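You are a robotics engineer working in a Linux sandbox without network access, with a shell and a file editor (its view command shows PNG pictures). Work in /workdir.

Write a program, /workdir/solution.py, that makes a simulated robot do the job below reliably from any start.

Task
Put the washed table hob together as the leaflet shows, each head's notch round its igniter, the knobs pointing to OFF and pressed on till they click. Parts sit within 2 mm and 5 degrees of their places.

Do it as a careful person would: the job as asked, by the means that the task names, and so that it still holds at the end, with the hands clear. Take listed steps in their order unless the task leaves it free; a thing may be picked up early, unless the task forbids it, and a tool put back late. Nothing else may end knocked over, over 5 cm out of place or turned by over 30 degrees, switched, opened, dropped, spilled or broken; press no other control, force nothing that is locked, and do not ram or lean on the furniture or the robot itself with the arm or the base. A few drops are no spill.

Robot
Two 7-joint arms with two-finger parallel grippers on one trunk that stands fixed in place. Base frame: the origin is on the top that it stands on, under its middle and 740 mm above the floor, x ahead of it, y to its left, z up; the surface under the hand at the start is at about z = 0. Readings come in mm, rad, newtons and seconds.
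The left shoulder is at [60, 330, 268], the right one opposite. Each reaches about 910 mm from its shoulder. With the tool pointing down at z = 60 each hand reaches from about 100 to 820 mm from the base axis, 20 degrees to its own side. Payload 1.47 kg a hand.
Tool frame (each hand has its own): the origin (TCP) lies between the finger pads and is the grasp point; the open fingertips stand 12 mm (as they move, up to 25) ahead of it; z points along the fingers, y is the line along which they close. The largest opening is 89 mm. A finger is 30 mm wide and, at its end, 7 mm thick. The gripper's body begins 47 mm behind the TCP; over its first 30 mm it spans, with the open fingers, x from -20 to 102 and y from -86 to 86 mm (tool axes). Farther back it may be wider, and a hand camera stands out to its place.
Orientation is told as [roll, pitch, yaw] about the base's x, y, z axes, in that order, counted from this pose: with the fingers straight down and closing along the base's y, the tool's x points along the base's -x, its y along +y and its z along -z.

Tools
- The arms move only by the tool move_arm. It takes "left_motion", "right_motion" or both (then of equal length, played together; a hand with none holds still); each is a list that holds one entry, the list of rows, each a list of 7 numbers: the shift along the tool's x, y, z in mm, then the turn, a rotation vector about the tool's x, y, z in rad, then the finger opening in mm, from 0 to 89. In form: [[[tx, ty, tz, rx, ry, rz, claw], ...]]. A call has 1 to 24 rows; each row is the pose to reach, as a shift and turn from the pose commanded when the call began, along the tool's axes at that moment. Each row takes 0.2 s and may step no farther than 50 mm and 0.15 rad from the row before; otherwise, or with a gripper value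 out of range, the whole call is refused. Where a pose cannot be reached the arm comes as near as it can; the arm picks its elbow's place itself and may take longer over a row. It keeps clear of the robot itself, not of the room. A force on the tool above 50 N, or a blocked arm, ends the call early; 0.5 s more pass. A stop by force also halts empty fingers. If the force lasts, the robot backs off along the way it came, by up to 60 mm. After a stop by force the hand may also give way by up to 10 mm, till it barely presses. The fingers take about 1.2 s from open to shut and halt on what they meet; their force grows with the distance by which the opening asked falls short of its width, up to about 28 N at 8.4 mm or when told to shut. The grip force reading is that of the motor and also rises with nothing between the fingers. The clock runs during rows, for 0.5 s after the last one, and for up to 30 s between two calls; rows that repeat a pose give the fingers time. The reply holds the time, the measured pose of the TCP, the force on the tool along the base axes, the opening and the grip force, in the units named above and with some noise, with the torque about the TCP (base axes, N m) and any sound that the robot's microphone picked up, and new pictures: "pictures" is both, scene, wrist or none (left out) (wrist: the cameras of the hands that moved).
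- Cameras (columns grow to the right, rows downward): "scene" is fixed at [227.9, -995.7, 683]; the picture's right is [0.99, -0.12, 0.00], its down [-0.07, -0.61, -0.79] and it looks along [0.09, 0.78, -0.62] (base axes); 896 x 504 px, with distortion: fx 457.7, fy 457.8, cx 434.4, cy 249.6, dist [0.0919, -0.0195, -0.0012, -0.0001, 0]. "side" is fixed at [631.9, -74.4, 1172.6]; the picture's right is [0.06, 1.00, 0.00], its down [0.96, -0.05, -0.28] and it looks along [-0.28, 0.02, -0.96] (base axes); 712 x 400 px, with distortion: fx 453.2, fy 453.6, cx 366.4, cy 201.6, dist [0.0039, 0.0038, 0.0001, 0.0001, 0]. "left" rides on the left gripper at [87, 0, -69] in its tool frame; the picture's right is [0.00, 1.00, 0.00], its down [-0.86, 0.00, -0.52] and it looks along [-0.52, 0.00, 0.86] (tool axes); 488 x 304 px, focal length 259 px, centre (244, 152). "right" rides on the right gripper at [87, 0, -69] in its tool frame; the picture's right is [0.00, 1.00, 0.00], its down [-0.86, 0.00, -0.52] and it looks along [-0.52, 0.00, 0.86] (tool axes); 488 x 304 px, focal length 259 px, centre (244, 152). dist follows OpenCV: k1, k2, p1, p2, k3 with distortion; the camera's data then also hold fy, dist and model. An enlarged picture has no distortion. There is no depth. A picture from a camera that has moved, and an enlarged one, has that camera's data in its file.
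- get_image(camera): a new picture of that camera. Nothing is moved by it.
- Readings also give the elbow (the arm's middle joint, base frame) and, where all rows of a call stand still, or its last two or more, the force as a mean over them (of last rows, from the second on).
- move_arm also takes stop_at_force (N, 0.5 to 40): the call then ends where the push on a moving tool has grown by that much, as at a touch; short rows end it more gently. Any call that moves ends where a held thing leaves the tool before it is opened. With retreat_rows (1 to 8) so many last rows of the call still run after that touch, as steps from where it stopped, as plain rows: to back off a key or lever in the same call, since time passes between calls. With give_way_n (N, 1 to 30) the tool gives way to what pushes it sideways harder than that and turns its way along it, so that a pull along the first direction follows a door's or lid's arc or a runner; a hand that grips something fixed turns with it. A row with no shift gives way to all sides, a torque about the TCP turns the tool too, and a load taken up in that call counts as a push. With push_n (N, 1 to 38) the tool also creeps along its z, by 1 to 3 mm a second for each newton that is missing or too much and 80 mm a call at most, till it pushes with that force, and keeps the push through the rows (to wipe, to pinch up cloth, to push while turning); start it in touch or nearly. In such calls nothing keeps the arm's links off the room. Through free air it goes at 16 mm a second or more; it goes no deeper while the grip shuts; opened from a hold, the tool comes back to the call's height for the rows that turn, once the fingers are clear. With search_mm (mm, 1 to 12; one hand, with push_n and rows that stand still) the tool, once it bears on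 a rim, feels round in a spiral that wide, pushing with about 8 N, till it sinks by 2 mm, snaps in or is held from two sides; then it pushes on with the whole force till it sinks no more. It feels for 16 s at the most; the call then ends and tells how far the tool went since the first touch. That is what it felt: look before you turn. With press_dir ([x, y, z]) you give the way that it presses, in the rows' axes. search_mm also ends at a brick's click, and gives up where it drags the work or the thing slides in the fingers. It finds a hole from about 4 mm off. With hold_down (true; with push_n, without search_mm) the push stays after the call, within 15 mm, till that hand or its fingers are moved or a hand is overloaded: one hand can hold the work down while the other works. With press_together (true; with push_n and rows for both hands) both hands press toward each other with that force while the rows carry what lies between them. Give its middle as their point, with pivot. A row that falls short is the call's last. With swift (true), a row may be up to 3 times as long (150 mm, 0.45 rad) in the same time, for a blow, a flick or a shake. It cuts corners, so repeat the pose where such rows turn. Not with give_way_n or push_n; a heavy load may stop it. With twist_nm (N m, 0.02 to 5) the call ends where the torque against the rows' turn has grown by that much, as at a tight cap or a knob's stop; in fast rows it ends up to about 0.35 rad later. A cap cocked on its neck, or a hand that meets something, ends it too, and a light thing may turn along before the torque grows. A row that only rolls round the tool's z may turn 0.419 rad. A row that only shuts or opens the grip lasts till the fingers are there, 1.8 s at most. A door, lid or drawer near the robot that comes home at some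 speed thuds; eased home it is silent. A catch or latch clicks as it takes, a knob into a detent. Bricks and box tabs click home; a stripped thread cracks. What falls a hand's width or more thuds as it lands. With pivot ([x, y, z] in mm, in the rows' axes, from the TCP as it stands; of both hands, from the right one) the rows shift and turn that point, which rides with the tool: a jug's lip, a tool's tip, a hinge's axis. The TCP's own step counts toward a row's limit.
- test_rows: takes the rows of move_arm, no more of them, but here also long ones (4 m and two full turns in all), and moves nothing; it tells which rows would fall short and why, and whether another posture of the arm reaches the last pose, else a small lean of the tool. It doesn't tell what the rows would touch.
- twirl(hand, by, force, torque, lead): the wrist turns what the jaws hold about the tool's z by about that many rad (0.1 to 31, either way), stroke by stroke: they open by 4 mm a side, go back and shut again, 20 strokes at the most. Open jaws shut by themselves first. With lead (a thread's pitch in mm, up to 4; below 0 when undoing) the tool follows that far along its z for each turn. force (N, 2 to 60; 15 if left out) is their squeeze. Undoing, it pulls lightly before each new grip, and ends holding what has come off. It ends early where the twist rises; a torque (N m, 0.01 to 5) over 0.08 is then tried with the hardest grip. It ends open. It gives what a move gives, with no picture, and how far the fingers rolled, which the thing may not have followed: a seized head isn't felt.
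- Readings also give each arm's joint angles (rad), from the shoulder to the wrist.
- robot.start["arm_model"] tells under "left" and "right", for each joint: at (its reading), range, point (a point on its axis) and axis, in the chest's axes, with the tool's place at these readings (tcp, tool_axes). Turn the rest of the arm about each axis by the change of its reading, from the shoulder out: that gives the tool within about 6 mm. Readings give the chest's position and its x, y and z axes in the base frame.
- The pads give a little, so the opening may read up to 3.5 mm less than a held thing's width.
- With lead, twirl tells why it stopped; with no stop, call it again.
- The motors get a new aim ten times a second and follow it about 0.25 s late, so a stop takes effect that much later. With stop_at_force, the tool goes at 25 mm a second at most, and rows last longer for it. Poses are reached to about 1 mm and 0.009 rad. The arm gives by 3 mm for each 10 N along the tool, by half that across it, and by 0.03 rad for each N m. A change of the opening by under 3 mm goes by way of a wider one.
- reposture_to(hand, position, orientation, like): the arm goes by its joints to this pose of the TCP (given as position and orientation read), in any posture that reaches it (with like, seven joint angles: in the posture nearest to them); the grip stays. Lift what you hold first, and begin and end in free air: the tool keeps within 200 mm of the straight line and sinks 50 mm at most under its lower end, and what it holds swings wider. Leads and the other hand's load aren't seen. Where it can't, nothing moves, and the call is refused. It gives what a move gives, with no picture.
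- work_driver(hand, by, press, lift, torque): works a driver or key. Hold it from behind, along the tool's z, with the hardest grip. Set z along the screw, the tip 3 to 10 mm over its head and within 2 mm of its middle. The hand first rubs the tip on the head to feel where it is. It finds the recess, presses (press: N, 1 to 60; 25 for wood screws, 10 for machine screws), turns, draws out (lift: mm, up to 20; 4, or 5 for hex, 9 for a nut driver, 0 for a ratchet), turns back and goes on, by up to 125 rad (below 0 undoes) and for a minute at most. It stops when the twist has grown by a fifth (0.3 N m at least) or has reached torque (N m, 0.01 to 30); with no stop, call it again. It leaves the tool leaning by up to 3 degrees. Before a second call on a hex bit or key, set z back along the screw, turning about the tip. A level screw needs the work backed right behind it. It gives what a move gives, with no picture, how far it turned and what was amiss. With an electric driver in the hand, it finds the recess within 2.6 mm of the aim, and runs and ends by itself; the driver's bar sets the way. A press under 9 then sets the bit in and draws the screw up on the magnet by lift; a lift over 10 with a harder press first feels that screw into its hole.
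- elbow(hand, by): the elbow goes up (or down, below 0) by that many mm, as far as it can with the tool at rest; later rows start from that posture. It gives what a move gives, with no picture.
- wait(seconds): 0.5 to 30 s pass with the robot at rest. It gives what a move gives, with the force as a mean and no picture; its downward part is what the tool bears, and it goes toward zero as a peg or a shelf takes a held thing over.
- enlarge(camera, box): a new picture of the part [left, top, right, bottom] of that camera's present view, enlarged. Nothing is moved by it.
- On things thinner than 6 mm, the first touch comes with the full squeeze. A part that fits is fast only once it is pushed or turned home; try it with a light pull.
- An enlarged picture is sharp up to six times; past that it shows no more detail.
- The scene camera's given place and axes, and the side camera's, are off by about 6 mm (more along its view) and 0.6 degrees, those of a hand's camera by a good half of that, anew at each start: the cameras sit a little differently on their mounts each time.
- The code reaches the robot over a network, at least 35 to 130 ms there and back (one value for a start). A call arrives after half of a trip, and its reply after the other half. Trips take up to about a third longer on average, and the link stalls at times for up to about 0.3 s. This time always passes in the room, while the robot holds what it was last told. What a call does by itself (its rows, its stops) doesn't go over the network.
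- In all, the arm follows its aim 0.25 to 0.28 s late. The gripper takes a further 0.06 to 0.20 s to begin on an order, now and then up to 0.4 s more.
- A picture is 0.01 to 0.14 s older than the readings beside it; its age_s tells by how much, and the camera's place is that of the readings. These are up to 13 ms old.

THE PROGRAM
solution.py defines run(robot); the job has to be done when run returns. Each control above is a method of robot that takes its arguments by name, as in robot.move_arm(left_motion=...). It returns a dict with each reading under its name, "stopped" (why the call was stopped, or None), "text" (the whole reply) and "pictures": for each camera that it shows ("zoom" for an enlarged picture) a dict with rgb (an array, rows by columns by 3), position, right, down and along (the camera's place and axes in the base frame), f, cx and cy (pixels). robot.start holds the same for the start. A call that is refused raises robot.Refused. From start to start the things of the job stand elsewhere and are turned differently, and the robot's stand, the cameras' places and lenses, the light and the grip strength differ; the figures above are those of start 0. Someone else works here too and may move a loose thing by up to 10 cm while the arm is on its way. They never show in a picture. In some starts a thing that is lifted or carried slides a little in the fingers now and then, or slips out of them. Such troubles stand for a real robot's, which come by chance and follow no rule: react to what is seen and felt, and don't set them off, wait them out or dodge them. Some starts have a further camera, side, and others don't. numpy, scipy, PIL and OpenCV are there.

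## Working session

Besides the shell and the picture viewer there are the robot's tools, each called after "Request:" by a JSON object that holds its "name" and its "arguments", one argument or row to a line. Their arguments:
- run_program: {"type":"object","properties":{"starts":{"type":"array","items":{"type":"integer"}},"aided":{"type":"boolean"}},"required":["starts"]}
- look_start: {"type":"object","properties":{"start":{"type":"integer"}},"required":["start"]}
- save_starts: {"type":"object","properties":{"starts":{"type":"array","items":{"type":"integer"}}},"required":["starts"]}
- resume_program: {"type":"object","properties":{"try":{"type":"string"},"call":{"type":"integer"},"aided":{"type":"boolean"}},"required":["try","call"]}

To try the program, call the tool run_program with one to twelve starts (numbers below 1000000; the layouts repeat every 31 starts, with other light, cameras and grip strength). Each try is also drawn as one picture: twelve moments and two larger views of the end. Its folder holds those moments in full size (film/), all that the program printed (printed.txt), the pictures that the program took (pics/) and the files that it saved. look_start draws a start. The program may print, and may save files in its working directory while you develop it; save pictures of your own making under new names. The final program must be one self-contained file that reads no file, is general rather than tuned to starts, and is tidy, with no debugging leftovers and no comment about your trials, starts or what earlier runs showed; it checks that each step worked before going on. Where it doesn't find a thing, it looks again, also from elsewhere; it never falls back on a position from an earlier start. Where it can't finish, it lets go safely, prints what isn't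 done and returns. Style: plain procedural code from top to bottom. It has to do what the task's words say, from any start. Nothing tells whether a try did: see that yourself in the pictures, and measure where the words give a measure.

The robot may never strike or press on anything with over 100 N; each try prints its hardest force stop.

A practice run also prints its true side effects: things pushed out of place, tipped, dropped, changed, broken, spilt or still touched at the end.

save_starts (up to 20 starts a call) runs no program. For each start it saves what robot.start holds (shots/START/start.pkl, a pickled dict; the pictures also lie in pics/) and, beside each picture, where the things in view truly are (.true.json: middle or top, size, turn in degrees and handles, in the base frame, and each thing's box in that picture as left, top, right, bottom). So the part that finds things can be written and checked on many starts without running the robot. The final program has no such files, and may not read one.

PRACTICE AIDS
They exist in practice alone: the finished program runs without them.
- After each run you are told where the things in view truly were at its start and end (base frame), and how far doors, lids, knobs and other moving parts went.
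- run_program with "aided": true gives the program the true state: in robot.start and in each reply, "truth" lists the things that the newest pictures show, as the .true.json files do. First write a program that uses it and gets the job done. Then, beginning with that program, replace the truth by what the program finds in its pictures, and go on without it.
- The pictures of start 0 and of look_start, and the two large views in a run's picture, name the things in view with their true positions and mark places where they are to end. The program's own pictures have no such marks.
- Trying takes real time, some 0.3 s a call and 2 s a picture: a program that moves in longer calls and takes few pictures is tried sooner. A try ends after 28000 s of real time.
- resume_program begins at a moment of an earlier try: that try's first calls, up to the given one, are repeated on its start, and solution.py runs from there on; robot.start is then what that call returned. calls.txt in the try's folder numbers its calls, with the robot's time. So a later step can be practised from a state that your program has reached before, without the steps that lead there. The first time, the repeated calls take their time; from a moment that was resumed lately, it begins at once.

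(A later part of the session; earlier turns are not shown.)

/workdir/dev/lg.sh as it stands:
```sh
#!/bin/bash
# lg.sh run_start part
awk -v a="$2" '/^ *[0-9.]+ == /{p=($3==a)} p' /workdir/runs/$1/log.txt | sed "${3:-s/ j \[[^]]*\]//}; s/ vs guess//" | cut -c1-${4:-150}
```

```bash
cd /workdir; dev/lg.sh 018_start0 Lcap | cut -c1-250 | grep -v fallen | sed -n 4,16p; dev/lg.sh 018_start0 Lsupport | cut -c1-190 | grep -v fallen | sed -n 5,30p; dev/lg.sh 018_start24 Shead | cut -c1-190 | grep -v fallen | sed -n 4,30p; grep -B3 -A3 'no route' runs/018_start0/log.txt | tail -8 | cut -c1-250
```

```text
 931.2   pick True w 55.7
 938.3   DROPPED Lcap
 948.4    no route right (265.5,-262.0,102.3 y150.0 t0.0) (255.4,-272.3,101.2 y-110.0 t15.0) right hand would fall short: row 7, 8, 9, 10, 11, 12, 13,
 954.1    inspect s107.pkl (259.2,-256.2,-0.0 tilt0 az66) -> (259.2,-257.2,15.0 tilt179 az-78) q0.91
 954.1   look_for True near [223. -95. 109.] (259.2,-257.2,15.0 tilt179 az-78)
 954.1    unreachable right (260.3,-262.5,28.3 y101.7 t33.0) right hand would fall short: row 17, 18, 19, 20, 21, 22 (row 17: the arm would meet the r
 969.1   reposture right True [0.9, 0.6, -2.7, 2.2, 0.2, 1.6, -0.3] [-1.5, -0.6, -0.0, 2.2, -0.0, 1.5, 0.0]
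 969.1  plan right tip cost3.5 w56 (260.3,-262.5,28.3 y101.7 t33.0) roll118-> (235.0,-385.0,56.8 y-107.4 t84.0) roll324
 974.3   lying check s108.pkl True
 983.2   pick True w 55.9
1008.2    inspect s111.pkl (244.5,-409.3,0.0 tilt0 az3) -> (244.1,-409.2,-0.0 tilt0 az0) q0.90
1008.2   look_for True near [ 239. -371.   60.] (244.1,-409.2,-0.0 tilt0 az0)
1008.2  plan right seat cost0.6 w56 (245.6,-409.8,30.2 y156.7 t10.0) roll180-> (193.3,-50.2,118.2 y-121.9 t10.0) roll174
1194.8   DROPPED Lsupport
1274.7    inspect s134.pkl (252.6,-224.0,42.3 tilt38 az-87) -> (252.6,-227.3,40.2 tilt36 az-91) q0.82
1274.7   look_for True near [ 216. -115.  118.] (252.6,-227.3,40.2 tilt36 az-91)
1274.7  plan right seat cost0.5 w38 (251.6,-267.9,96.3 y146.8 t35.9) roll171-> (192.4,-51.6,131.3 y-91.9 t0.0) roll204
1280.2   lying check s135.pkl True
1289.2   pick True w 38.0
1293.9   held s136.pkl q0.73 w 38.0 slide(tool) [0.6 -1.3 0.0 |0.4 -0.2 -0.3]
1298.9   lowered short 3.1 xy err [0.2 0.5] F [-0.3 -0.5 -1.4] w 38.0
1305.8    ! right (190.8,-54.6,133.9 y-91.2 t1.1) w 38.0 F [-0.43 -0.44  4.92] stopped in row 8 (right hand): it sank and bears again, or is held from
1305.8   press 9 {'search_mm': 3} moved [-1.9 -2.8  0.3] F [-0.43 -0.44  4.92]
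1309.5   seated s137.pkl q0.76 (191.5,-54.0,62.0 y178.6 t0.0) [0.8 2.4 0.0 |-0.0 0.0 0.4]
1309.5  plan right seat cost0.0 w38 (191.5,-54.0,131.3 y-91.4 t0.0) roll204-> (192.4,-51.6,131.3 y-91.9 t0.0) roll204
1311.4   seated s138.pkl q0.73 (191.4,-53.9,62.0 y178.5 t0.0) [0.1 -0.1 0.0 |-0.0 0.0 -0.0]
1320.2   pick True w 38.1
1321.6   held s139.pkl q0.72 w 38.1 slide(tool) [0.8 -0.1 -0.0 |-0.2 -0.1 -0.6]
1326.8   lowered short 0.1 xy err [0.1 0.6] F [-0.3  0.3 -1.9] w 38.1
1330.3   seated s140.pkl q0.78 (192.6,-50.4,62.0 y177.8 t0.0) [-0.2 -1.2 0.0 |-0.0 0.0 -0.4]
1333.3   seated s141.pkl q0.99 (369.1,-57.5,88.0 y-16.9 t0.0) [-0.1 0.3 0.0 |-0.0 -0.0 0.0]
1333.3   check_others []
 358.2   pick True w 45.0
 362.2   DROPPED Shead
 373.4    inspect s061.pkl (284.6,336.3,-0.0 tilt0 az148) -> (283.9,336.1,-0.0 tilt0 az0) q0.74
 373.4   look_for True near [260. 241.  87.] (283.9,336.1,-0.0 tilt0 az0)
 373.4  plan left relay cost1.9 w45 (283.9,336.1,32.9 y-91.2 t0.0) roll267-> (270.0,490.0,32.9 y-105.0 t0.0) roll218
 380.0   standing s062.pkl q0.76 (284.1,336.0,-0.0 y14.4 t0.0) [0.1 -0.1 -0.0 |0.0 -0.0 0.6]
 388.3   pick True w 44.8
 390.5    ! left (268.2,487.8,59.7 y-104.8 t1.0) w 0.0 F [-0.8  0.9 -0.1] stopped in row 7 (left hand): the held thing left the tool; the commanded po
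 400.8    inspect s065.pkl (282.4,382.1,-0.0 tilt0 az-132) -> (283.5,381.7,-0.0 tilt0 az0) q0.77
 400.8   look_for True near [268. 488.  27.] (283.5,381.7,-0.0 tilt0 az0)
 400.8  plan left seat cost2.2 w45 (285.4,382.0,34.8 y-170.2 t10.0) roll177-> (242.2,147.5,97.8 y-89.1 t10.0) roll308
 406.2   standing s066.pkl q0.78 (283.3,381.5,0.0 y8.1 t0.0) [-0.2 -0.1 0.0 |0.0 -0.0 -1.7]
 416.2   pick False w 62.4
 416.2  plan left seat cost2.5 w45 (283.3,381.5,32.9 y158.1 t0.0) roll145-> (242.2,145.5,95.9 y-119.1 t0.0) roll286
 418.4   standing s067.pkl q0.01 None [-7.4 -17.2 0.0 |-0.0 -0.0 4.0]
 423.4    inspect s069.pkl (283.3,381.5,0.0 tilt0 az-142) -> None q0.01
 435.7    inspect s072.pkl (236.0,327.8,-0.0 tilt0 az-145) -> (235.8,327.7,-0.0 tilt0 az0) q0.77
 435.7   look_for True near [283. 381.   0.] (235.8,327.7,-0.0 tilt0 az0)
 435.7  plan left relay cost4.0 w45 (235.3,332.7,36.3 y-84.7 t27.0) roll240-> (270.0,495.0,36.3 y-90.0 t27.0) roll217
 442.1   standing s073.pkl q0.72 (236.2,327.9,0.0 y5.5 t0.0) [0.4 0.1 0.0 |-0.0 -0.0 0.1]
 450.5   pick True w 44.3
 452.8   held s074.pkl q0.75 w 44.3 slide(tool) [-0.1 0.2 0.0 |-1.5 -0.7 -1.8]
 458.0   lowered short 0.5 xy err [-0.1  0.3] F [0.3 0.3 0.9] w 44.3
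 461.5   standing s075.pkl q0.79 (269.9,490.2,0.0 y-2.1 t0.0) [-0.1 0.2 0.0 |0.0 -0.0 -2.1]
 461.5  plan left seat cost2.9 w45 (269.9,490.2,32.9 y132.9 t0.0) roll96-> (242.2,145.5,95.9 y-134.1 t0.0) roll271
 466.9   standing s076.pkl q0.79 (270.0,489.8,0.0 y0.3 t0.0) [0.0 -0.4 0.0 |0.0 -0.0 2.4]
 475.3   pick True w 44.4
--
1523.1  plan left j [0.5, -1.5, -0.6, 2.0, -0.9, 2.4, 1.3] seat cost0.6 w12 (675.9,128.0,40.1 y58.3 t0.0) roll76-> (365.5,-174.3,105.1 y88.1 t0.0) roll147
1534.3   standing s163.pkl q0.66 (675.6,127.9,-0.0 y57.9 t0.0) vs guess [-0.3 0.3 -0.0 |-0.0 0.0 -0.4]
1542.5   pick True w 11.8 j [2.7, -1.6, -1.4, 1.3, -1.7, 1.7, -1.3]
1542.5    no route left (675.6,127.9,54.1 y57.9 t0.0) (365.5,-174.3,132.1 y88.1 t0.0) left hand would fall short: row 14, 15, 16, 17, 18, 19, 20 (row 14: joint 1 at its end (1 is at the shoulder); short by 22.0 mm and 0.017 rad; another posture o
1548.8   lowered short 0.1 xy err [ 0.3 -1.4] F [0.3 0.  0.2] w 11.8 j [2.7, -1.7, -1.4, 1.3, -1.7, 1.7, -1.3]
1552.3   standing s164.pkl q0.69 (677.3,127.1,-0.0 y57.8 t0.0) vs guess [1.3 -0.9 -0.0 |0.0 0.0 -0.2]
1564.0  plan right j [0.3, -1.4, -0.7, 2.0, -0.9, 2.2, 1.1] seat cost4.7 w35 (675.2,123.7,29.5 y-122.2 t19.0) roll204-> (365.4,-178.3,94.5 y-91.9 t19.0) roll255
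```

```bash
cd /workdir; ls; wc -l src/*; cat dev/build.sh; ls runs | tail -30
```

```text
__pycache__
dev
pics
runs
shots
solution.py
src
src_v2
src_v3
src_v4pre
start0
view
  115 src/a_geometry.py
  144 src/b_shapes.py
  195 src/c_vision.py
  115 src/d_finding.py
  113 src/e_arms.py
  236 src/f_room.py
  111 src/g_survey.py
  242 src/g_tumbled.py
  210 src/h_plan.py
  294 src/i_steps.py
 1775 total
#!/bin/bash
# usage: build.sh [final]
cd /workdir; cat src/[a-z]_*.py > solution.py
[ "$1" = final ] || cat dev/hooks.py >> solution.py
python3 -m py_compile solution.py && wc -l solution.py
013_start8
014_start12
014_start14
014_start16
014_start17
014_start18
014_start19
014_start22
014_start23
014_start24
014_start25
014_start26
014_start27
015_start0
015_start11
015_start14
015_start19
015_start2
015_start24
015_start4
015_start9
016_start14
017_start0
017_start11
017_start19
017_start2
018_start0
018_start11
018_start24
018_start9
```

```bash
cd /workdir; cat src/a_geometry.py src/b_shapes.py src/c_vision.py
```

```text
"""Assembles a two-burner table hob from its loose parts.

The hand cameras find the hob, the leaflet stand and the parts by fitting edge
models to pictures.  Each part is then picked up, measured in the fingers, set
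down by touch and checked in its place.  Lengths are in mm, angles in rad, and
poses are 4 x 4 matrices in the base frame unless another frame is named.
"""
from types import SimpleNamespace as Record

import cv2
import numpy as np
from scipy.ndimage import map_coordinates
from scipy.optimize import least_squares
from scipy.spatial.transform import Rotation

TURN = 2 * np.pi
DEG = np.pi / 180
UP = np.array([0.0, 0.0, 1.0])
DOWN = np.diag([-1.0, 1.0, -1.0])

# The hob's own frame: origin on the table under the middle of the top plate,
# y from the knobs toward the burners, which is also where OFF is printed.
PLATE_Z = 62.0
SEATS = {"large": (-85.0, 30.0), "small": (92.0, 30.0)}
SPINDLES = {"large": (-85.0, -87.0), "small": (92.0, -87.0)}

# The leaflet's steps in order: height and heading of each part on the hob.
STEPS = {
    "dish": (62.0, 0.0),
    "head": (63.0, -90 * DEG),
    "ring": (82.0, 0.0),
    "cap": (88.0, 0.0),
    "support": (62.0, 0.0),
    "knob": (65.0, 90 * DEG),
}


# ---------------------------------------------------------------- geometry

def pose(position=(0, 0, 0), yaw=0.0):
    result = np.eye(4)
    result[:2, :2] = [[np.cos(yaw), -np.sin(yaw)], [np.sin(yaw), np.cos(yaw)]]
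    result[:3, 3] = position
    return result


def frame(position, axes):
    result = np.eye(4)
    result[:3, :3] = axes
    result[:3, 3] = position
    return result


def twist(values):
    """The pose given by a shift and a rotation vector."""
    return frame(values[:3], Rotation.from_rotvec(values[3:6]).as_matrix())


def untwist(where):
    return np.r_[where[:3, 3], Rotation.from_matrix(where[:3, :3]).as_rotvec()]


def between(a, b):
    """Pose b as seen from pose a."""
    return np.linalg.inv(a) @ b


def tool_pose(position, yaw=0.0, lean=0.0):
    """Fingers down, leaning about the line along which they close."""
    return frame(position, Rotation.from_euler("yz", [lean, yaw]).as_matrix() @ DOWN)


def raised(where, height):
    return pose((0, 0, height)) @ where


def shifted(where, shifts):
    """A stack of poses: this one moved by each of the shifts."""
    poses = np.repeat(where[None], len(shifts), axis=0)
    poses[:, :3, 3] += shifts
    return poses


def placed(where, points):
    """Points carried by one pose or by a stack of poses."""
    return points @ np.swapaxes(where[..., :3, :3], -1, -2) + where[..., None, :3, 3]


def heading(where):
    return np.arctan2(-where[..., 0, 1], where[..., 1, 1])


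def tilt(where):
    return np.arccos(np.clip(where[2, 2], -1, 1))


def wrapped(angle, period=TURN):
    return (angle + period / 2) % period - period / 2


def apart(a, b):
    """Distance between two poses, seen from above."""
    return np.hypot(*(a[:2, 3] - b[:2, 3]))


def lattice(*axes):
    return np.stack(np.meshgrid(*axes, indexing="ij"), -1).reshape(-1, len(axes))


def span(half, step):
    """Evenly spaced values from -half to half, zero among them."""
    count = int(round(half / step))
    return np.arange(-count, count + 1) * step


# ------------------------------------------------------------------ shapes
# An edge is a row of points with their directions (n x 6).  A shape has top
# edges, which show from anywhere above, low edges, which its own tubes and
# blocks may hide, and marks, the edges that tell how it is turned.

def hoop(radius, z, centre=(0, 0), count=48, gap=0.0):
    angle = gap + (np.arange(count) + 0.5) / count * (TURN - 2 * gap)
    cos, sin, zero = np.cos(angle), np.sin(angle), np.zeros(count)
    return np.c_[centre[0] + radius * cos, centre[1] + radius * sin, zero + z, -sin, cos, zero]


def rods(corners, count=8):
    """Straight edges from each corner to the next."""
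    corners = np.array(corners, float)
    share = (np.arange(count)[:, None] + 0.5) / count
    return np.vstack([np.c_[a + (b - a) * share, np.tile((b - a) / np.linalg.norm(b - a), (count, 1))]
                      for a, b in zip(corners, corners[1:])])


def moved_edges(where, edges):
    return np.c_[placed(where, edges[:, :3]), edges[:, 3:] @ where[:3, :3].T]


def tube(inner, outer, bottom, top, centre=(0, 0)):
    return (*centre, inner, outer, bottom, top)


def shape(kind, size, radius, height, core, circles, low, tubes, marks=(), blocks=(), period=0.0, gap=0.0):
    """core and circles: (radius, z) of a circle within the material and of the round top edges.

    period is the turn after which the shape looks the same, 0 if it always does."""
    marks = np.vstack(marks) if len(marks) else np.zeros((0, 6))
    top = np.vstack([hoop(r, z, gap=gap if r == radius else 0.0) for r, z in circles])
    return Record(kind=kind, size=size, radius=radius, height=height, core=core, circles=circles, top=top, marks=marks,
                  edges=np.vstack([top, marks, *low]), tubes=tubes, blocks=blocks, period=period)


def dish_shape(size):
    radius, hole = (61.0, 29.1) if size == "large" else (52.0, 23.5)
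    return shape("dish", size, radius, 15.0, (radius - 16, 1.0), [(radius, 14.9), (hole, 2.3)],
                 [hoop(radius - 2, 14.9), hoop(radius, 0)],
                 [tube(radius - 2, radius, 0, 14.9), tube(hole, radius, 0, 2.3)])


def head_shape(size):
    """The notch lies on the x axis."""
    radius, boss, bore, root = (27.5, 16.45, 13.2, 19.2) if size == "large" else (22.0, 10.95, 7.7, 13.7)
    lip, gap = np.sqrt(radius ** 2 - 3.5 ** 2), np.arcsin(3.5 / radius)
    notch = rods([(lip, -3.5, 19), (root, -3.5, 19), (root, 3.5, 19), (lip, 3.5, 19)])
    jambs = [rods([(lip, side, 19), (lip, side, 8.5)]) for side in (-3.5, 3.5)]
    return shape("head", size, radius, 24.0, (radius - 5, 13.7), [(radius, 19.0), (bore, 24.0)],
                 [hoop(radius, 8.5, gap=gap), hoop(boss, 19), hoop(boss - 1.35, 24), hoop(10.6, 1), *jambs],
                 [tube(-1, radius - 0.3, 8.5, 19), tube(-1, boss - 0.3, 18, 23.3), tube(-1, 10.5, 0.5, 9)],
                 [notch], period=TURN, gap=gap)


def ring_shape(size):
    radius, hole = (27.0, 17.1) if size == "large" else (21.45, 11.65)
    return shape("ring", size, radius, 12.0, (radius - 5, 6.0), [(radius, 12.0), (hole + 1, 12.0)],
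                 [hoop(radius, 0), hoop(hole, 1), hoop(hole + 1, 0)], [tube(hole, radius, 1, 11), tube(hole + 1, radius, 0, 12)])


def cap_shape(size):
    radius = 27.85 if size == "large" else 22.35
    return shape("cap", size, radius, 15.0, (radius - 6, 9.6), [(radius, 13.2)],
                 [hoop(radius, 6), hoop(radius - 11.4, 6), hoop(radius - 12.7, 0)],
                 [tube(-1, radius, 6, 13.2), tube(-1, 0.6 * radius, 6, 15), tube(-1, radius - 12.7, 0, 7)])


def support_shape(size):
    """The four arms lie on the diagonals."""
    radius, inner = (68.0, 62.2) if size == "large" else (59.0, 53.3)
    leg = inner + 1
    crest = rods([(radius, -2.8, 55.5), (20, -2.8, 55.5)]), rods([(radius, 2.8, 55.5), (20, 2.8, 55.5)])
    flank = [rods(corners, 5) for side in (-2.8, 2.8) for corners in (
        [(20, side, 48), (leg, side, 48), (leg, side, 8.5)], [(radius, side, 8.5), (radius, side, 55.5)])]
    arms = [pose(yaw=(k + 0.5) * TURN / 4) for k in range(4)]
    blocks = [(arm, start, (radius, 2.8, 55.5)) for arm in arms for start in ((20, -2.8, 48), (leg, -2.8, 0))]
    low = [hoop(radius, 0), hoop(inner, 0)] + [moved_edges(arm, edge) for arm in arms for edge in flank]
    return shape("support", size, radius, 55.5, (radius - 3, 4.2), [(radius, 8.5), (inner, 8.5)], low,
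                 [tube(inner, radius, 0, 8.5)], [moved_edges(arm, edge) for arm in arms for edge in crest], blocks, TURN / 4)


def knob_shape():
    """The white pointer lies on the x axis."""
    pointer = [rods([(2, side, 28), (15.9, side, 28)], 14) for side in (-1.35, 1.35)]
    pointer.append(rods([(2, -1, 28), (2, 1, 28)], 3))
    fin = [rods([(-14, side, z), (14, side, z)]) for side in (-5.7, 5.7) for z in (14.4, 27.4)]
    fin += [rods([(end, -3.5, 27.4), (end, 3.5, 27.4)], 4) for end in (-16.1, 16.1)]
    return shape("knob", "", 18.0, 28.0, (13.0, 6.0), [(16.9, 9.0)],
                 [hoop(18, 0), hoop(16.4, 12.3), hoop(15, 14.4), *fin],
                 [tube(-1, 17.2, 0, 9.5), tube(-1, 16.4, 0, 12.3), tube(-1, 15, 0, 14.4)], pointer,
                 [(pose(), (-16.1, -5.4, 0), (16.1, 5.4, 27.4))], TURN)


def seat_shape(size):
    """The raised seat of a burner, standing on the hob's plate."""
    radius = 28.0 if size == "large" else 22.5
    igniter = hoop(1.5, 17.9, (0, 4.42 - radius), 10)
    return shape("seat", size, radius, 18.0, (radius - 7, 5.0), [(radius - 2, 10.0), (12.5, 10.0)],
                 [hoop(radius, 7.85), hoop(radius, 0), igniter], [tube(11, radius, 0, 7.85), tube(12.5, radius - 2, 0, 10)])


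def hob_shape():
    corners = [(x, y, PLATE_Z) for x, y in ((-172, -111.75), (172, -111.75), (172, 111.75), (-172, 111.75))]
    top, low, tubes = [rods(corners + corners[:1], 30)], [], []
    for size in SEATS:
        seat, where = seat_shape(size), pose((*SEATS[size], PLATE_Z))
        top += [moved_edges(where, seat.top), hoop(10.85, 64.5, SPINDLES[size], 30)]
        low += [moved_edges(where, seat.edges[len(seat.top):]), hoop(2.3, 77, SPINDLES[size], 12)]
        tubes += [tube(*t[2:4], t[4] + PLATE_Z, t[5] + PLATE_Z, SEATS[size]) for t in seat.tubes]
        tubes += [tube(-1, 2.9, 64, 76.5, SPINDLES[size]), tube(-1, 1.5, 70, 79.5, where[:2, 3] + (0, 4.42 - seat.radius))]
    return Record(top=np.vstack(top), edges=np.vstack(top + low), tubes=tubes, blocks=())


def leaflet_shape():
    """The printed face of the leaflet stand, which leans back along its x axis."""
    corners = [(-96, -210, 2), (-96, 210, 2), (96, 210, 265), (96, -210, 265)]
    edges = rods(corners + corners[:1], 24)
    return Record(top=edges, edges=edges, tubes=(), blocks=())


def middle_of(form, where):
    return (where @ pose((0, 0, form.height / 2)))[:3, 3]


def core_of(form, where):
    """The middle of the part's widest circle of material."""
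    return (where @ pose((0, 0, form.core[1])))[:3, 3]


def tip_reach(opening):
    """How far the fingertips stand ahead of the tool's origin."""
    return np.sqrt(54.67 ** 2 - (opening / 2 - 9.5) ** 2) - 30


def finger_points(opening):
    """Corner points of one finger and its knuckle, in the tool frame."""
    tip, face = tip_reach(opening), opening / 2
    levels = ((0, 12.5, 6.5), (3, 15, 6.5), (9, 15, 11), (22, 16, 13), (36, 17, 16), (46, 19, 30), (60, 19, 34))
    return np.array([(x, y, tip - back) for back, half, thick in levels
                     for x in (-half, 0, half) for y in (face, face + thick)])


# ------------------------------------------------------------------ vision

def make_view(shot):
    """A shot made ready for use: its camera placed, the colour cast removed, the fingers masked."""
    picture, arm = shot.picture, shot.arm
    view = Record(arm=arm, camera=shot.tool @ arm.mount, colour=(picture["rgb"] * arm.tint).astype(np.float32),
                  focal=picture["f"], middle=np.array([picture["cx"], picture["cy"]]) - 0.5, fields={})
    view.smooth = cv2.GaussianBlur(view.colour, (0, 0), 0.7)
    view.free = np.ones(view.colour.shape[:2], np.uint8)
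    for side in (-1, 1):
        levels = project(view, placed(shot.tool, finger_points(shot.width) * (1, side, 1))).reshape(-1, 6, 2)
        for pair in zip(levels, levels[1:]):
            cv2.fillConvexPoly(view.free, cv2.convexHull(np.vstack(pair).astype(np.int32)), 0)
    rim = 7 if arm.calibrated else 37
    view.free = cv2.erode(view.free, np.ones((rim, rim), np.uint8))
    view.free[:3] = view.free[-3:] = view.free[:, :3] = view.free[:, -3:] = 0
    return view


def wood_tint(views):
    """Channel gains that give the table top, which fills most of the work area, its usual colour."""
    spots = lattice(np.arange(0, 560, 10), span(400, 10), [0])
    rgb = np.vstack([free_pixels(view, spots) for view in views]) + 1
    wood = rgb[(rgb[:, 0] > 1.3 * rgb[:, 2]) & (rgb[:, 1] > np.percentile(rgb[:, 1], 20))]
    return np.array([1.24, 1.0, 0.69]) / np.median(wood / wood[:, 1:2], axis=0) if len(wood) > 50 else np.ones(3)


def project(view, points):
    local = (points - view.camera[:3, 3]) @ view.camera[:3, :3]
    return local[..., :2] / np.maximum(local[..., 2:], 5.0) * view.focal + view.middle


def pick_pixels(image, pixels):
    columns = np.clip(np.rint(pixels[..., 0]), 0, image.shape[1] - 1).astype(int)
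    rows = np.clip(np.rint(pixels[..., 1]), 0, image.shape[0] - 1).astype(int)
    return image[rows, columns]


def free_pixels(view, points):
    """The colours at those of the points that the picture shows."""
    pixels = project(view, points)
    return pick_pixels(view.smooth, pixels)[pick_pixels(view.free, pixels) > 0]


def pixels_per_mm(view, where):
    return view.focal / max((where[:3, 3] - view.camera[:3, 3]) @ view.camera[:3, 2], 30.0)


def edge_field(colour, blur):
    """Edge directions as complex numbers of doubled angle, near 1 in size at any clear edge."""
    level = cv2.GaussianBlur(np.log(colour + 20), (0, 0), blur)
    slope = cv2.Sobel(level, -1, 1, 0, scale=1 / 8) + 1j * cv2.Sobel(level, -1, 0, 1, scale=1 / 8)
    return ((slope ** 2).sum(2) / ((abs(slope) ** 2).sum(2) + (0.035 / blur) ** 2)).astype(np.complex64)


def edge_match(views, edges, poses, grain):
    """For each pose, how well the edges lie on edges of the pictures (up to 1), at a grain in mm."""
    total, count = np.zeros(len(poses)), np.zeros(len(poses))
    for view in views:
        blur = round(max(0.7, 0.5 * grain * pixels_per_mm(view, poses[len(poses) // 2])), 1)
        if blur not in view.fields:
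            view.fields[blur] = edge_field(view.colour, blur)
        for start in range(0, len(poses), 2000):
            some = slice(start, start + 2000)
            pixels = project(view, placed(poses[some], edges[:, :3]))
            along = (project(view, placed(poses[some], edges[:, :3] + edges[:, 3:])) - pixels) @ (1, 1j)
            seen = pick_pixels(view.free, pixels)
            match = -(pick_pixels(view.fields[blur], pixels) * np.conj(along) ** 2).real / (abs(along) ** 2 + 1e-9)
            total[some] += (match * seen).sum(1)
            count[some] += seen.sum(1)
    return total / np.maximum(count, 0.6 * len(edges))


def edges_in_sight(form, where, view):
    """The edge points that the shape's own body does not hide from the camera."""
    points = form.edges[:, :3]
    rays = between(where, view.camera)[:3, 3] - points
    steps = points[:, None] + (rays / np.linalg.norm(rays, axis=1)[:, None])[:, None] * np.r_[0.6, 1:70][None, :, None]
    hidden = np.zeros(steps.shape[:2], bool)
    for x, y, inner, outer, bottom, top in form.tubes:
        radius, z = np.hypot(steps[..., 0] - x, steps[..., 1] - y), steps[..., 2]
        hidden |= (radius > inner + 0.1) & (radius < outer - 0.1) & (z > bottom + 0.1) & (z < top - 0.1)
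    for inside, low, high in form.blocks:
        local = placed(np.linalg.inv(inside), steps)
        hidden |= ((local > np.add(low, 0.1)) & (local < np.add(high, -0.1))).all(2)
    return form.edges[~hidden.any(1)]


def rims_in_sight(form, where, view):
    """The visible parts of the shape's round edges, which stay the same however it is turned."""
    edges = edges_in_sight(form, where, view)
    return edges[(abs((edges[:, :2] * edges[:, 3:5]).sum(1)) < 1e-6) & (edges[:, 5] == 0)]


def trace_edges(view, form, where, reach):
    """Looks across each visible edge point for a step in colour, at most reach mm away."""
    edges = edges_in_sight(form, where, view)
    pixels = project(view, placed(where, edges[:, :3]))
    seen = pick_pixels(view.free, pixels) > 0
    edges, pixels = edges[seen], pixels[seen]
    if not len(edges):
        return None
    along = project(view, placed(where, edges[:, :3] + 0.1 * edges[:, 3:])) - pixels
    along /= np.linalg.norm(along, axis=1)[:, None] + 1e-9
    across = along[:, ::-1] * (-1, 1)
    scale = pixels_per_mm(view, where @ pose(edges[:, :3].mean(0)))
    width = max(reach * scale, 1.5)
    offsets = span(width + 1, 0.25)
    lines = (pixels[:, None] + across[:, None] * offsets[:, None]).astype(np.float32)
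    profile = sum(cv2.remap(view.smooth, lines + np.float32(k * along[:, None]), None, cv2.INTER_CUBIC)
                  for k in (-1, 0, 1)) / 3
    level = np.log(np.maximum(profile, 0) + 20)
    step, offsets = np.linalg.norm(level[:, 4:] - level[:, :-4], axis=2), offsets[2:-2]
    peak = np.zeros(step.shape, bool)
    peak[:, 1:-1] = (step[:, 1:-1] >= step[:, 2:]) & (step[:, 1:-1] > step[:, :-2]) & (step[:, 1:-1] > 0.035)
    merit = np.sqrt(step) * peak * np.exp(-0.85 * (offsets / width) ** 2)
    found = merit.max(1) > 0
    slope = np.linalg.norm(profile[:, 4:] - profile[:, :-4], axis=2)
    steepest = (slope * (abs(offsets - offsets[merit.argmax(1), None]) <= 1.0)).argmax(1)
    targets = pixels + across * offsets[steepest, None]
    return Record(points=edges[found, :3], targets=targets[found], across=across[found], scale=scale, total=len(edges))


def align(form, views, pose_for, spread, reaches):
    """Finds the values, each within about its spread of 0, for which pose_for(values, view) fits all views.

    Gives the values and the share of the visible edge points that then lie on an edge."""
    spread = np.array(spread, float)
    scaled = np.zeros(len(spread))
    for reach in reaches:
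        traces = [(view, trace_edges(view, form, pose_for(scaled * spread, view), reach)) for view in views]
        traces = [(view, trace) for view, trace in traces if trace]
        if not traces:
            return scaled * spread, 0.0

        def misses(values):
            return np.concatenate([
                ((project(view, placed(pose_for(values * spread, view), t.points)) - t.targets) * t.across).sum(1)
                / np.hypot(1, 0.15 * t.scale) for view, t in traces])

        softness = max(0.5, reach / 2)

        def costs(values):
            miss = misses(values)
            return np.r_[np.sign(miss) * softness * np.sqrt(np.log1p((miss / softness) ** 2)), values]

        scaled = least_squares(costs, scaled, max_nfev=8).x
    return scaled * spread, (abs(misses(scaled)) < 0.8).sum() / max(sum(t.total for _, t in traces), 45)


def fit(form, views, guess, spread, reaches=(2.0, 1.2, 0.7, 0.5)):
    """The pose near guess that fits best, and its quality; spread bounds each shift and turn."""
    values, quality = align(form, views, lambda values, _: guess @ twist(values), spread, reaches)
    return guess @ twist(values), quality


def colours(view, where, points):
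    """Brightness and blueness (below 0 for warm colours) of the picture at a shape's points."""
    rgb = free_pixels(view, placed(where, points[:, :3]))
    if len(rgb) < 0.3 * len(points):
        return np.full(1, np.nan), np.full(1, np.nan)
    return rgb.mean(1), (rgb[:, 2] - rgb[:, 0]) / (rgb[:, 2] + rgb[:, 0] + 10)


def round_things(view, forms, floor):
    """Places on the level floor where the picture shows the circles of each shape: (match, shape, pose)."""
    grain, eye = 2.0, view.camera[:3, 3]
    reach = 1.2 * (eye[2] - floor) + 100
    corner = np.maximum(eye[:2] - reach, (-150, -950))
    columns, rows = ((np.minimum(eye[:2] + reach, (880, 950)) - corner) / grain).astype(int)
    ground = corner + lattice(np.arange(rows), np.arange(columns))[:, ::-1] * grain
    sharp = cv2.GaussianBlur(view.colour, (0, 0), max(0.1, 0.3 * grain * view.focal / (eye[2] - floor)))
    planes, found = {}, []
    for form in forms:
        total, count = 0, 0
        for radius, z in form.circles:
            if z not in planes:
                pixels = project(view, np.c_[ground, np.full(len(ground), floor + z)])
                pixels = pixels.reshape(rows, columns, 2).astype(np.float32)
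                free = cv2.remap(view.free, pixels, None, cv2.INTER_NEAREST).astype(np.float32)
                planes[z] = edge_field(cv2.remap(sharp, pixels, None, cv2.INTER_LINEAR), 0.7) * free, free
            field, free = planes[z]
            spot = span(radius + 2 * grain, grain)
            spot = spot[None] + 1j * spot[:, None]
            band = np.maximum(0, 1 - abs(abs(spot) - radius) / grain)
            kernel = band / band.sum() * spot ** 2 / (abs(spot) ** 2 + 1e-9)
            total += cv2.filter2D(field.real.copy(), -1, kernel.real) + cv2.filter2D(field.imag.copy(), -1, kernel.imag)
            count += cv2.filter2D(free, -1, band / band.sum())
        match = total / np.maximum(count, 0.8 * len(form.circles))
        peaks = np.flatnonzero((match > 0.4) & (match == cv2.dilate(match, np.ones((15, 15), np.uint8))))
        for index in peaks[np.argsort(-match.flat[peaks])][:8]:
            found.append((float(match.flat[index]), form, pose((*ground[index], floor))))
    return found
```

```bash
cd /workdir; cat src/d_finding.py src/e_arms.py
```

```text
# ----------------------------------------------------------------- finding

def looks_right(view, form, where):
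    """Whether the colours at that pose are those of the shape's kind."""
    radius = form.radius
    body, core = {
        "dish": ((radius - 14, 3), (radius - 24, 3)),
        "head": ((radius - 5, 19), (4, 24)),
        "ring": ((radius - 4.5, 12), (radius - 6, 12)),
        "cap": ((0.7 * radius, 14), (7, 15)),
        "support": ((radius - 3, 8.5), (radius + 10, 0)),
        "knob": ((12, 14), (radius + 16, 0)),
        "seat": ((radius - 7, 10), (5, 5)),
    }[form.kind]
    light, blue = colours(view, where, hoop(*body))
    ratio = np.median(light) / np.median(colours(view, where, hoop(*core))[0])
    if form.kind == "dish":
        return np.percentile(blue, 75) > -0.04
    if form.kind == "ring":
        return np.median(blue) < -0.39
    if form.kind in ("head", "seat"):
        return ratio > 1.8 and np.median(blue) > -0.3
    if form.kind == "cap":
        around = np.percentile(colours(view, where, hoop(radius + 14, 0))[0], 70) if where[2, 3] < 30 else 150
        return 0.45 < ratio < 1.6 and np.median(light) < 0.8 * around and np.median(blue) > -0.3
    return ratio < 0.75 and np.median(blue) < 0.03


def on_wood(view, form, where):
    blue = colours(view, where, hoop(form.radius + 14, 0))[1]
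    return np.mean((blue < -0.15) & (blue > -0.42)) > 0.45


def turned_to_fit(form, views, where, grain, limit=np.pi):
    """The pose turned about its axis, by limit at most, so that the shape's marks fit the pictures."""
    if not form.period:
        return where
    poses = np.array([where @ pose(yaw=angle) for angle in span(min(limit, form.period / 2), 2 * DEG)])
    merit = edge_match(views, form.marks, poses, grain)
    if form.kind == "knob":
        for view in views:
            pixels = project(view, placed(poses, rods([(4, 0, 28), (14, 0, 28)])[:, :3]))
            light = np.percentile(pick_pixels(view.smooth, pixels).mean(-1), 25, axis=1)
            merit += light / (light.max() + 1)
    return poses[merit.argmax()]


def behind_leaflet(view, leaflet, where):
    """Whether the line of sight to that pose passes through the leaflet's face."""
    if leaflet is None:
        return False
    eye, goal = placed(np.linalg.inv(leaflet), np.array([view.camera[:3, 3], where[:3, 3]]))
    before, after = (1.37 * (point[0] + 96) - point[2] for point in (eye, goal))
    hit = eye + (goal - eye) * before / (before - after)
    return before * after < 0 and abs(hit[1]) < 215 and hit[2] < 275


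def sightings(view, forms, leaflet=None, floor=0.0):
    """The parts that the picture shows standing upright on the table, or on the hob's plate."""
    found = []
    for match, form, where in round_things(view, forms, floor):
        if match < 0.5 or not looks_right(view, form, where) or behind_leaflet(view, leaflet, where):
            continue
        if floor or on_wood(view, form, where):
            where = turned_to_fit(form, [view], where, 1.5)
            where, quality = fit(form, [view], where, (2, 2, 0.01, 1e-4, 1e-4, 0.05), (2.5, 2))
            found.append(Record(form=form, where=where, merit=(match + quality) / 2))
    return found


def pooled(seen):
    """Merges the sightings of several pictures to one for each place, the surest first."""
    for one in seen:
        others = [o.merit for o in seen if o.form is one.form and apart(o.where, one.where) < 18]
        one.weight = one.merit + 0.04 * min(len(others) - 1, 2)
    kept = []
    for one in sorted(seen, key=lambda one: -one.weight):
        if all(apart(one.where, other.where) > 0.8 * max(one.form.radius, other.form.radius) + 8 for other in kept):
            kept.append(one)
    return kept


def find_hob(views):
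    """Swings the hob's outline round each seat that the pictures show; None if it fits nowhere."""
    form, seats, best = hob_shape(), [seat_shape(size) for size in SEATS], (0.4, None)
    for view in views:
        for match, seat, where in round_things(view, seats, PLATE_Z):
            if match > 0.6 and looks_right(view, seat, where):
                back = np.linalg.inv(pose((*SEATS[seat.size], PLATE_Z)))
                poses = np.array([where @ pose(yaw=angle) @ back for angle in np.arange(0, TURN, 1.5 * DEG)])
                merit = edge_match([view], form.top, poses, 4.0)
                best = max(best, (merit.max(), poses[merit.argmax()]), key=lambda pair: pair[0])
    return best[1]


def find_leaflet(views):
    """The pose at which the leaflet's border lies on edges and its face on paper; None if there is none."""
    form = leaflet_shape()
    poses = np.array([pose((x, y, 0), yaw) for x, y, yaw in
                      lattice(640 + span(156, 12), span(480, 12), span(18, 3) * DEG)])
    margin = rods([(-88, -198, 13), (-88, 198, 13), (88, 198, 254), (88, -198, 254), (-88, -198, 13)])[:, :3]
    paper, count = np.zeros(len(poses)), np.zeros(len(poses))
    for view in views:
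        red, _, blue = cv2.split(cv2.GaussianBlur(view.colour, (0, 0), 2))
        pale = ((blue - red) / (blue + red + 10) > -0.17) & (red > 70)
        pixels = project(view, placed(poses, margin))
        paper += pick_pixels(pale * view.free, pixels).sum(1)
        count += pick_pixels(view.free, pixels).sum(1)
    poses = poses[paper > 0.7 * np.maximum(count, 16)]
    if not len(poses):
        return None
    merit = edge_match(views, form.top, poses, 12.0)
    return poses[merit.argmax()] if merit.max() > 0.3 else None


# -------------------------------------------------------------------- arms

def make_arm(robot, name):
    picture = robot.start["pictures"][name]
    side = 1 if name == "left" else -1
    arm = Record(robot=robot, name=name, side=side, shoulder=np.array([60.0, 330.0 * side, 268.0]), opening=89.0,
                 tint=np.ones(3), calibrated=False, parked=False, load=None, clicks=0, lens=picture["f"])
    take_readings(arm, robot.start)
    axes = Rotation.from_matrix(np.c_[picture["right"], picture["down"], picture["along"]]).as_matrix()
    arm.mount = between(arm.tool, frame(picture["position"], axes))
    arm.aim = arm.tool
    return arm


def take_readings(arm, reply):
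    axes = Rotation.from_euler("xyz", reply[arm.name + "_orientation"]).as_matrix() @ DOWN
    arm.tool = frame(reply[arm.name + "_position"], axes)
    arm.width = reply[arm.name + "_width"]
    arm.force = np.array(reply.get(arm.name + "_mean force", reply[arm.name + "_wrist_force"]))
    arm.joints = reply[arm.name + "_joint angles"]
    arm.stopped = reply.get("stopped")
    arm.clicks += "snap" in str(reply.get("heard", ""))


def rows_to(arm, poses):
    """Rows for the poses, their turns counted on past half a turn."""
    rows, turn = [], np.zeros(3)
    for where in poses:
        shift, short_way = np.split(untwist(between(arm.aim, where)), 2)
        long_way = short_way * (1 - TURN / max(np.linalg.norm(short_way), 1e-6))
        turn = min(short_way, long_way, key=lambda way: np.linalg.norm(way - turn))
        rows.append([*map(float, shift), *map(float, turn), arm.opening])
    return rows


def move(arm, poses, opening=None, **options):
    """Takes the tool through the poses; True if it came to the last one without a stop.

    Rows count from the pose last commanded, which is kept as arm.aim and put right by the readings."""
    arm.parked = False
    if opening is not None:
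        arm.opening = float(min(opening, 89.0))
    for start in range(0, len(poses), 22):
        some = poses[start:start + 22]
        take_readings(arm, arm.robot.move_arm(**{arm.name + "_motion": [rows_to(arm, some)]}, **options))
        arm.aim = some[-1]
        error = untwist(between(arm.aim, arm.tool))
        shift, turn = np.linalg.norm(error[:3]), np.linalg.norm(error[3:])
        if turn > 0.014 or "measured" in (arm.stopped or ""):
            arm.aim = arm.tool
        elif arm.stopped or shift > 2.0:
            arm.aim = frame(arm.tool[:3, 3], arm.aim[:3, :3])
        if arm.stopped or shift > 15.0 or turn > 0.05:
            return False
    return True


def thinned(poses, count):
    """At most so many of the poses, the last among them."""
    return poses[::-int(np.ceil(len(poses) / count))][::-1]


def in_reach(arm, poses):
    """Asks the robot whether the arm can pass through the poses from where it is now."""
    try:
        reply = arm.robot.test_rows(**{arm.name + "_motion": [rows_to(arm, thinned(poses, 24))]})
    except arm.robot.Refused:
        return False
    return "every row is in reach" in reply["text"]


def straight(start, goal, step=46.0):
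    """Poses on the straight way to goal, near enough to each other to serve as rows."""
    shift, turn = goal[:3, 3] - start[:3, 3], untwist(between(start, goal))[3:]
    count = int(np.ceil(max(np.linalg.norm(shift) / step, np.linalg.norm(turn) / 0.14, 1)))
    return [frame(start[:3, 3] + shift * k / count, start[:3, :3] @ Rotation.from_rotvec(turn * k / count).as_matrix())
            for k in range(1, count + 1)]


def go(arm, goal, opening=None, step=46.0, **options):
    return move(arm, straight(arm.aim, goal, step) + [goal], opening, **options)


def descend(arm, goal, stages, up=UP, held=np.eye(4)):
    """Goes down to goal in stages (height left, step), each taking out the error that the one before left.

    The error is taken at the held pose.  False after a touch."""
    for height, step in stages:
        arm.aim = pose((arm.tool @ held - arm.aim @ held)[:3, 3]) @ arm.aim
        if not move(arm, straight(arm.aim, pose(height * up) @ goal, step), stop_at_force=6):
            return False
    return True


def set_fingers(arm, opening):
    move(arm, [arm.aim], opening)


def shoot(arm):
    picture = arm.robot.get_image(camera=arm.name)["pictures"][arm.name]
    return Record(arm=arm, picture=picture, tool=arm.tool, width=arm.width)


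def shoot_close(arm, point, half):
    """An enlarged picture that reaches about half mm to each side of a point."""
    x, y, depth = between(arm.tool @ arm.mount, pose(point))[:3, 3]
    size = np.clip(arm.lens * half / max(depth, 30.0), 26, 152) * np.array([1.6, 1.0])
    middle = np.clip(arm.lens * np.array([x, y]) / max(depth, 30.0) + (244, 152), size, (488, 304) - size)
    box = [int(round(value)) for value in (*(middle - size), *(middle + size))]
    picture = arm.robot.enlarge(camera=arm.name, box=box)["pictures"]["zoom"]
    return Record(arm=arm, picture=picture, tool=arm.tool, width=arm.width)
```

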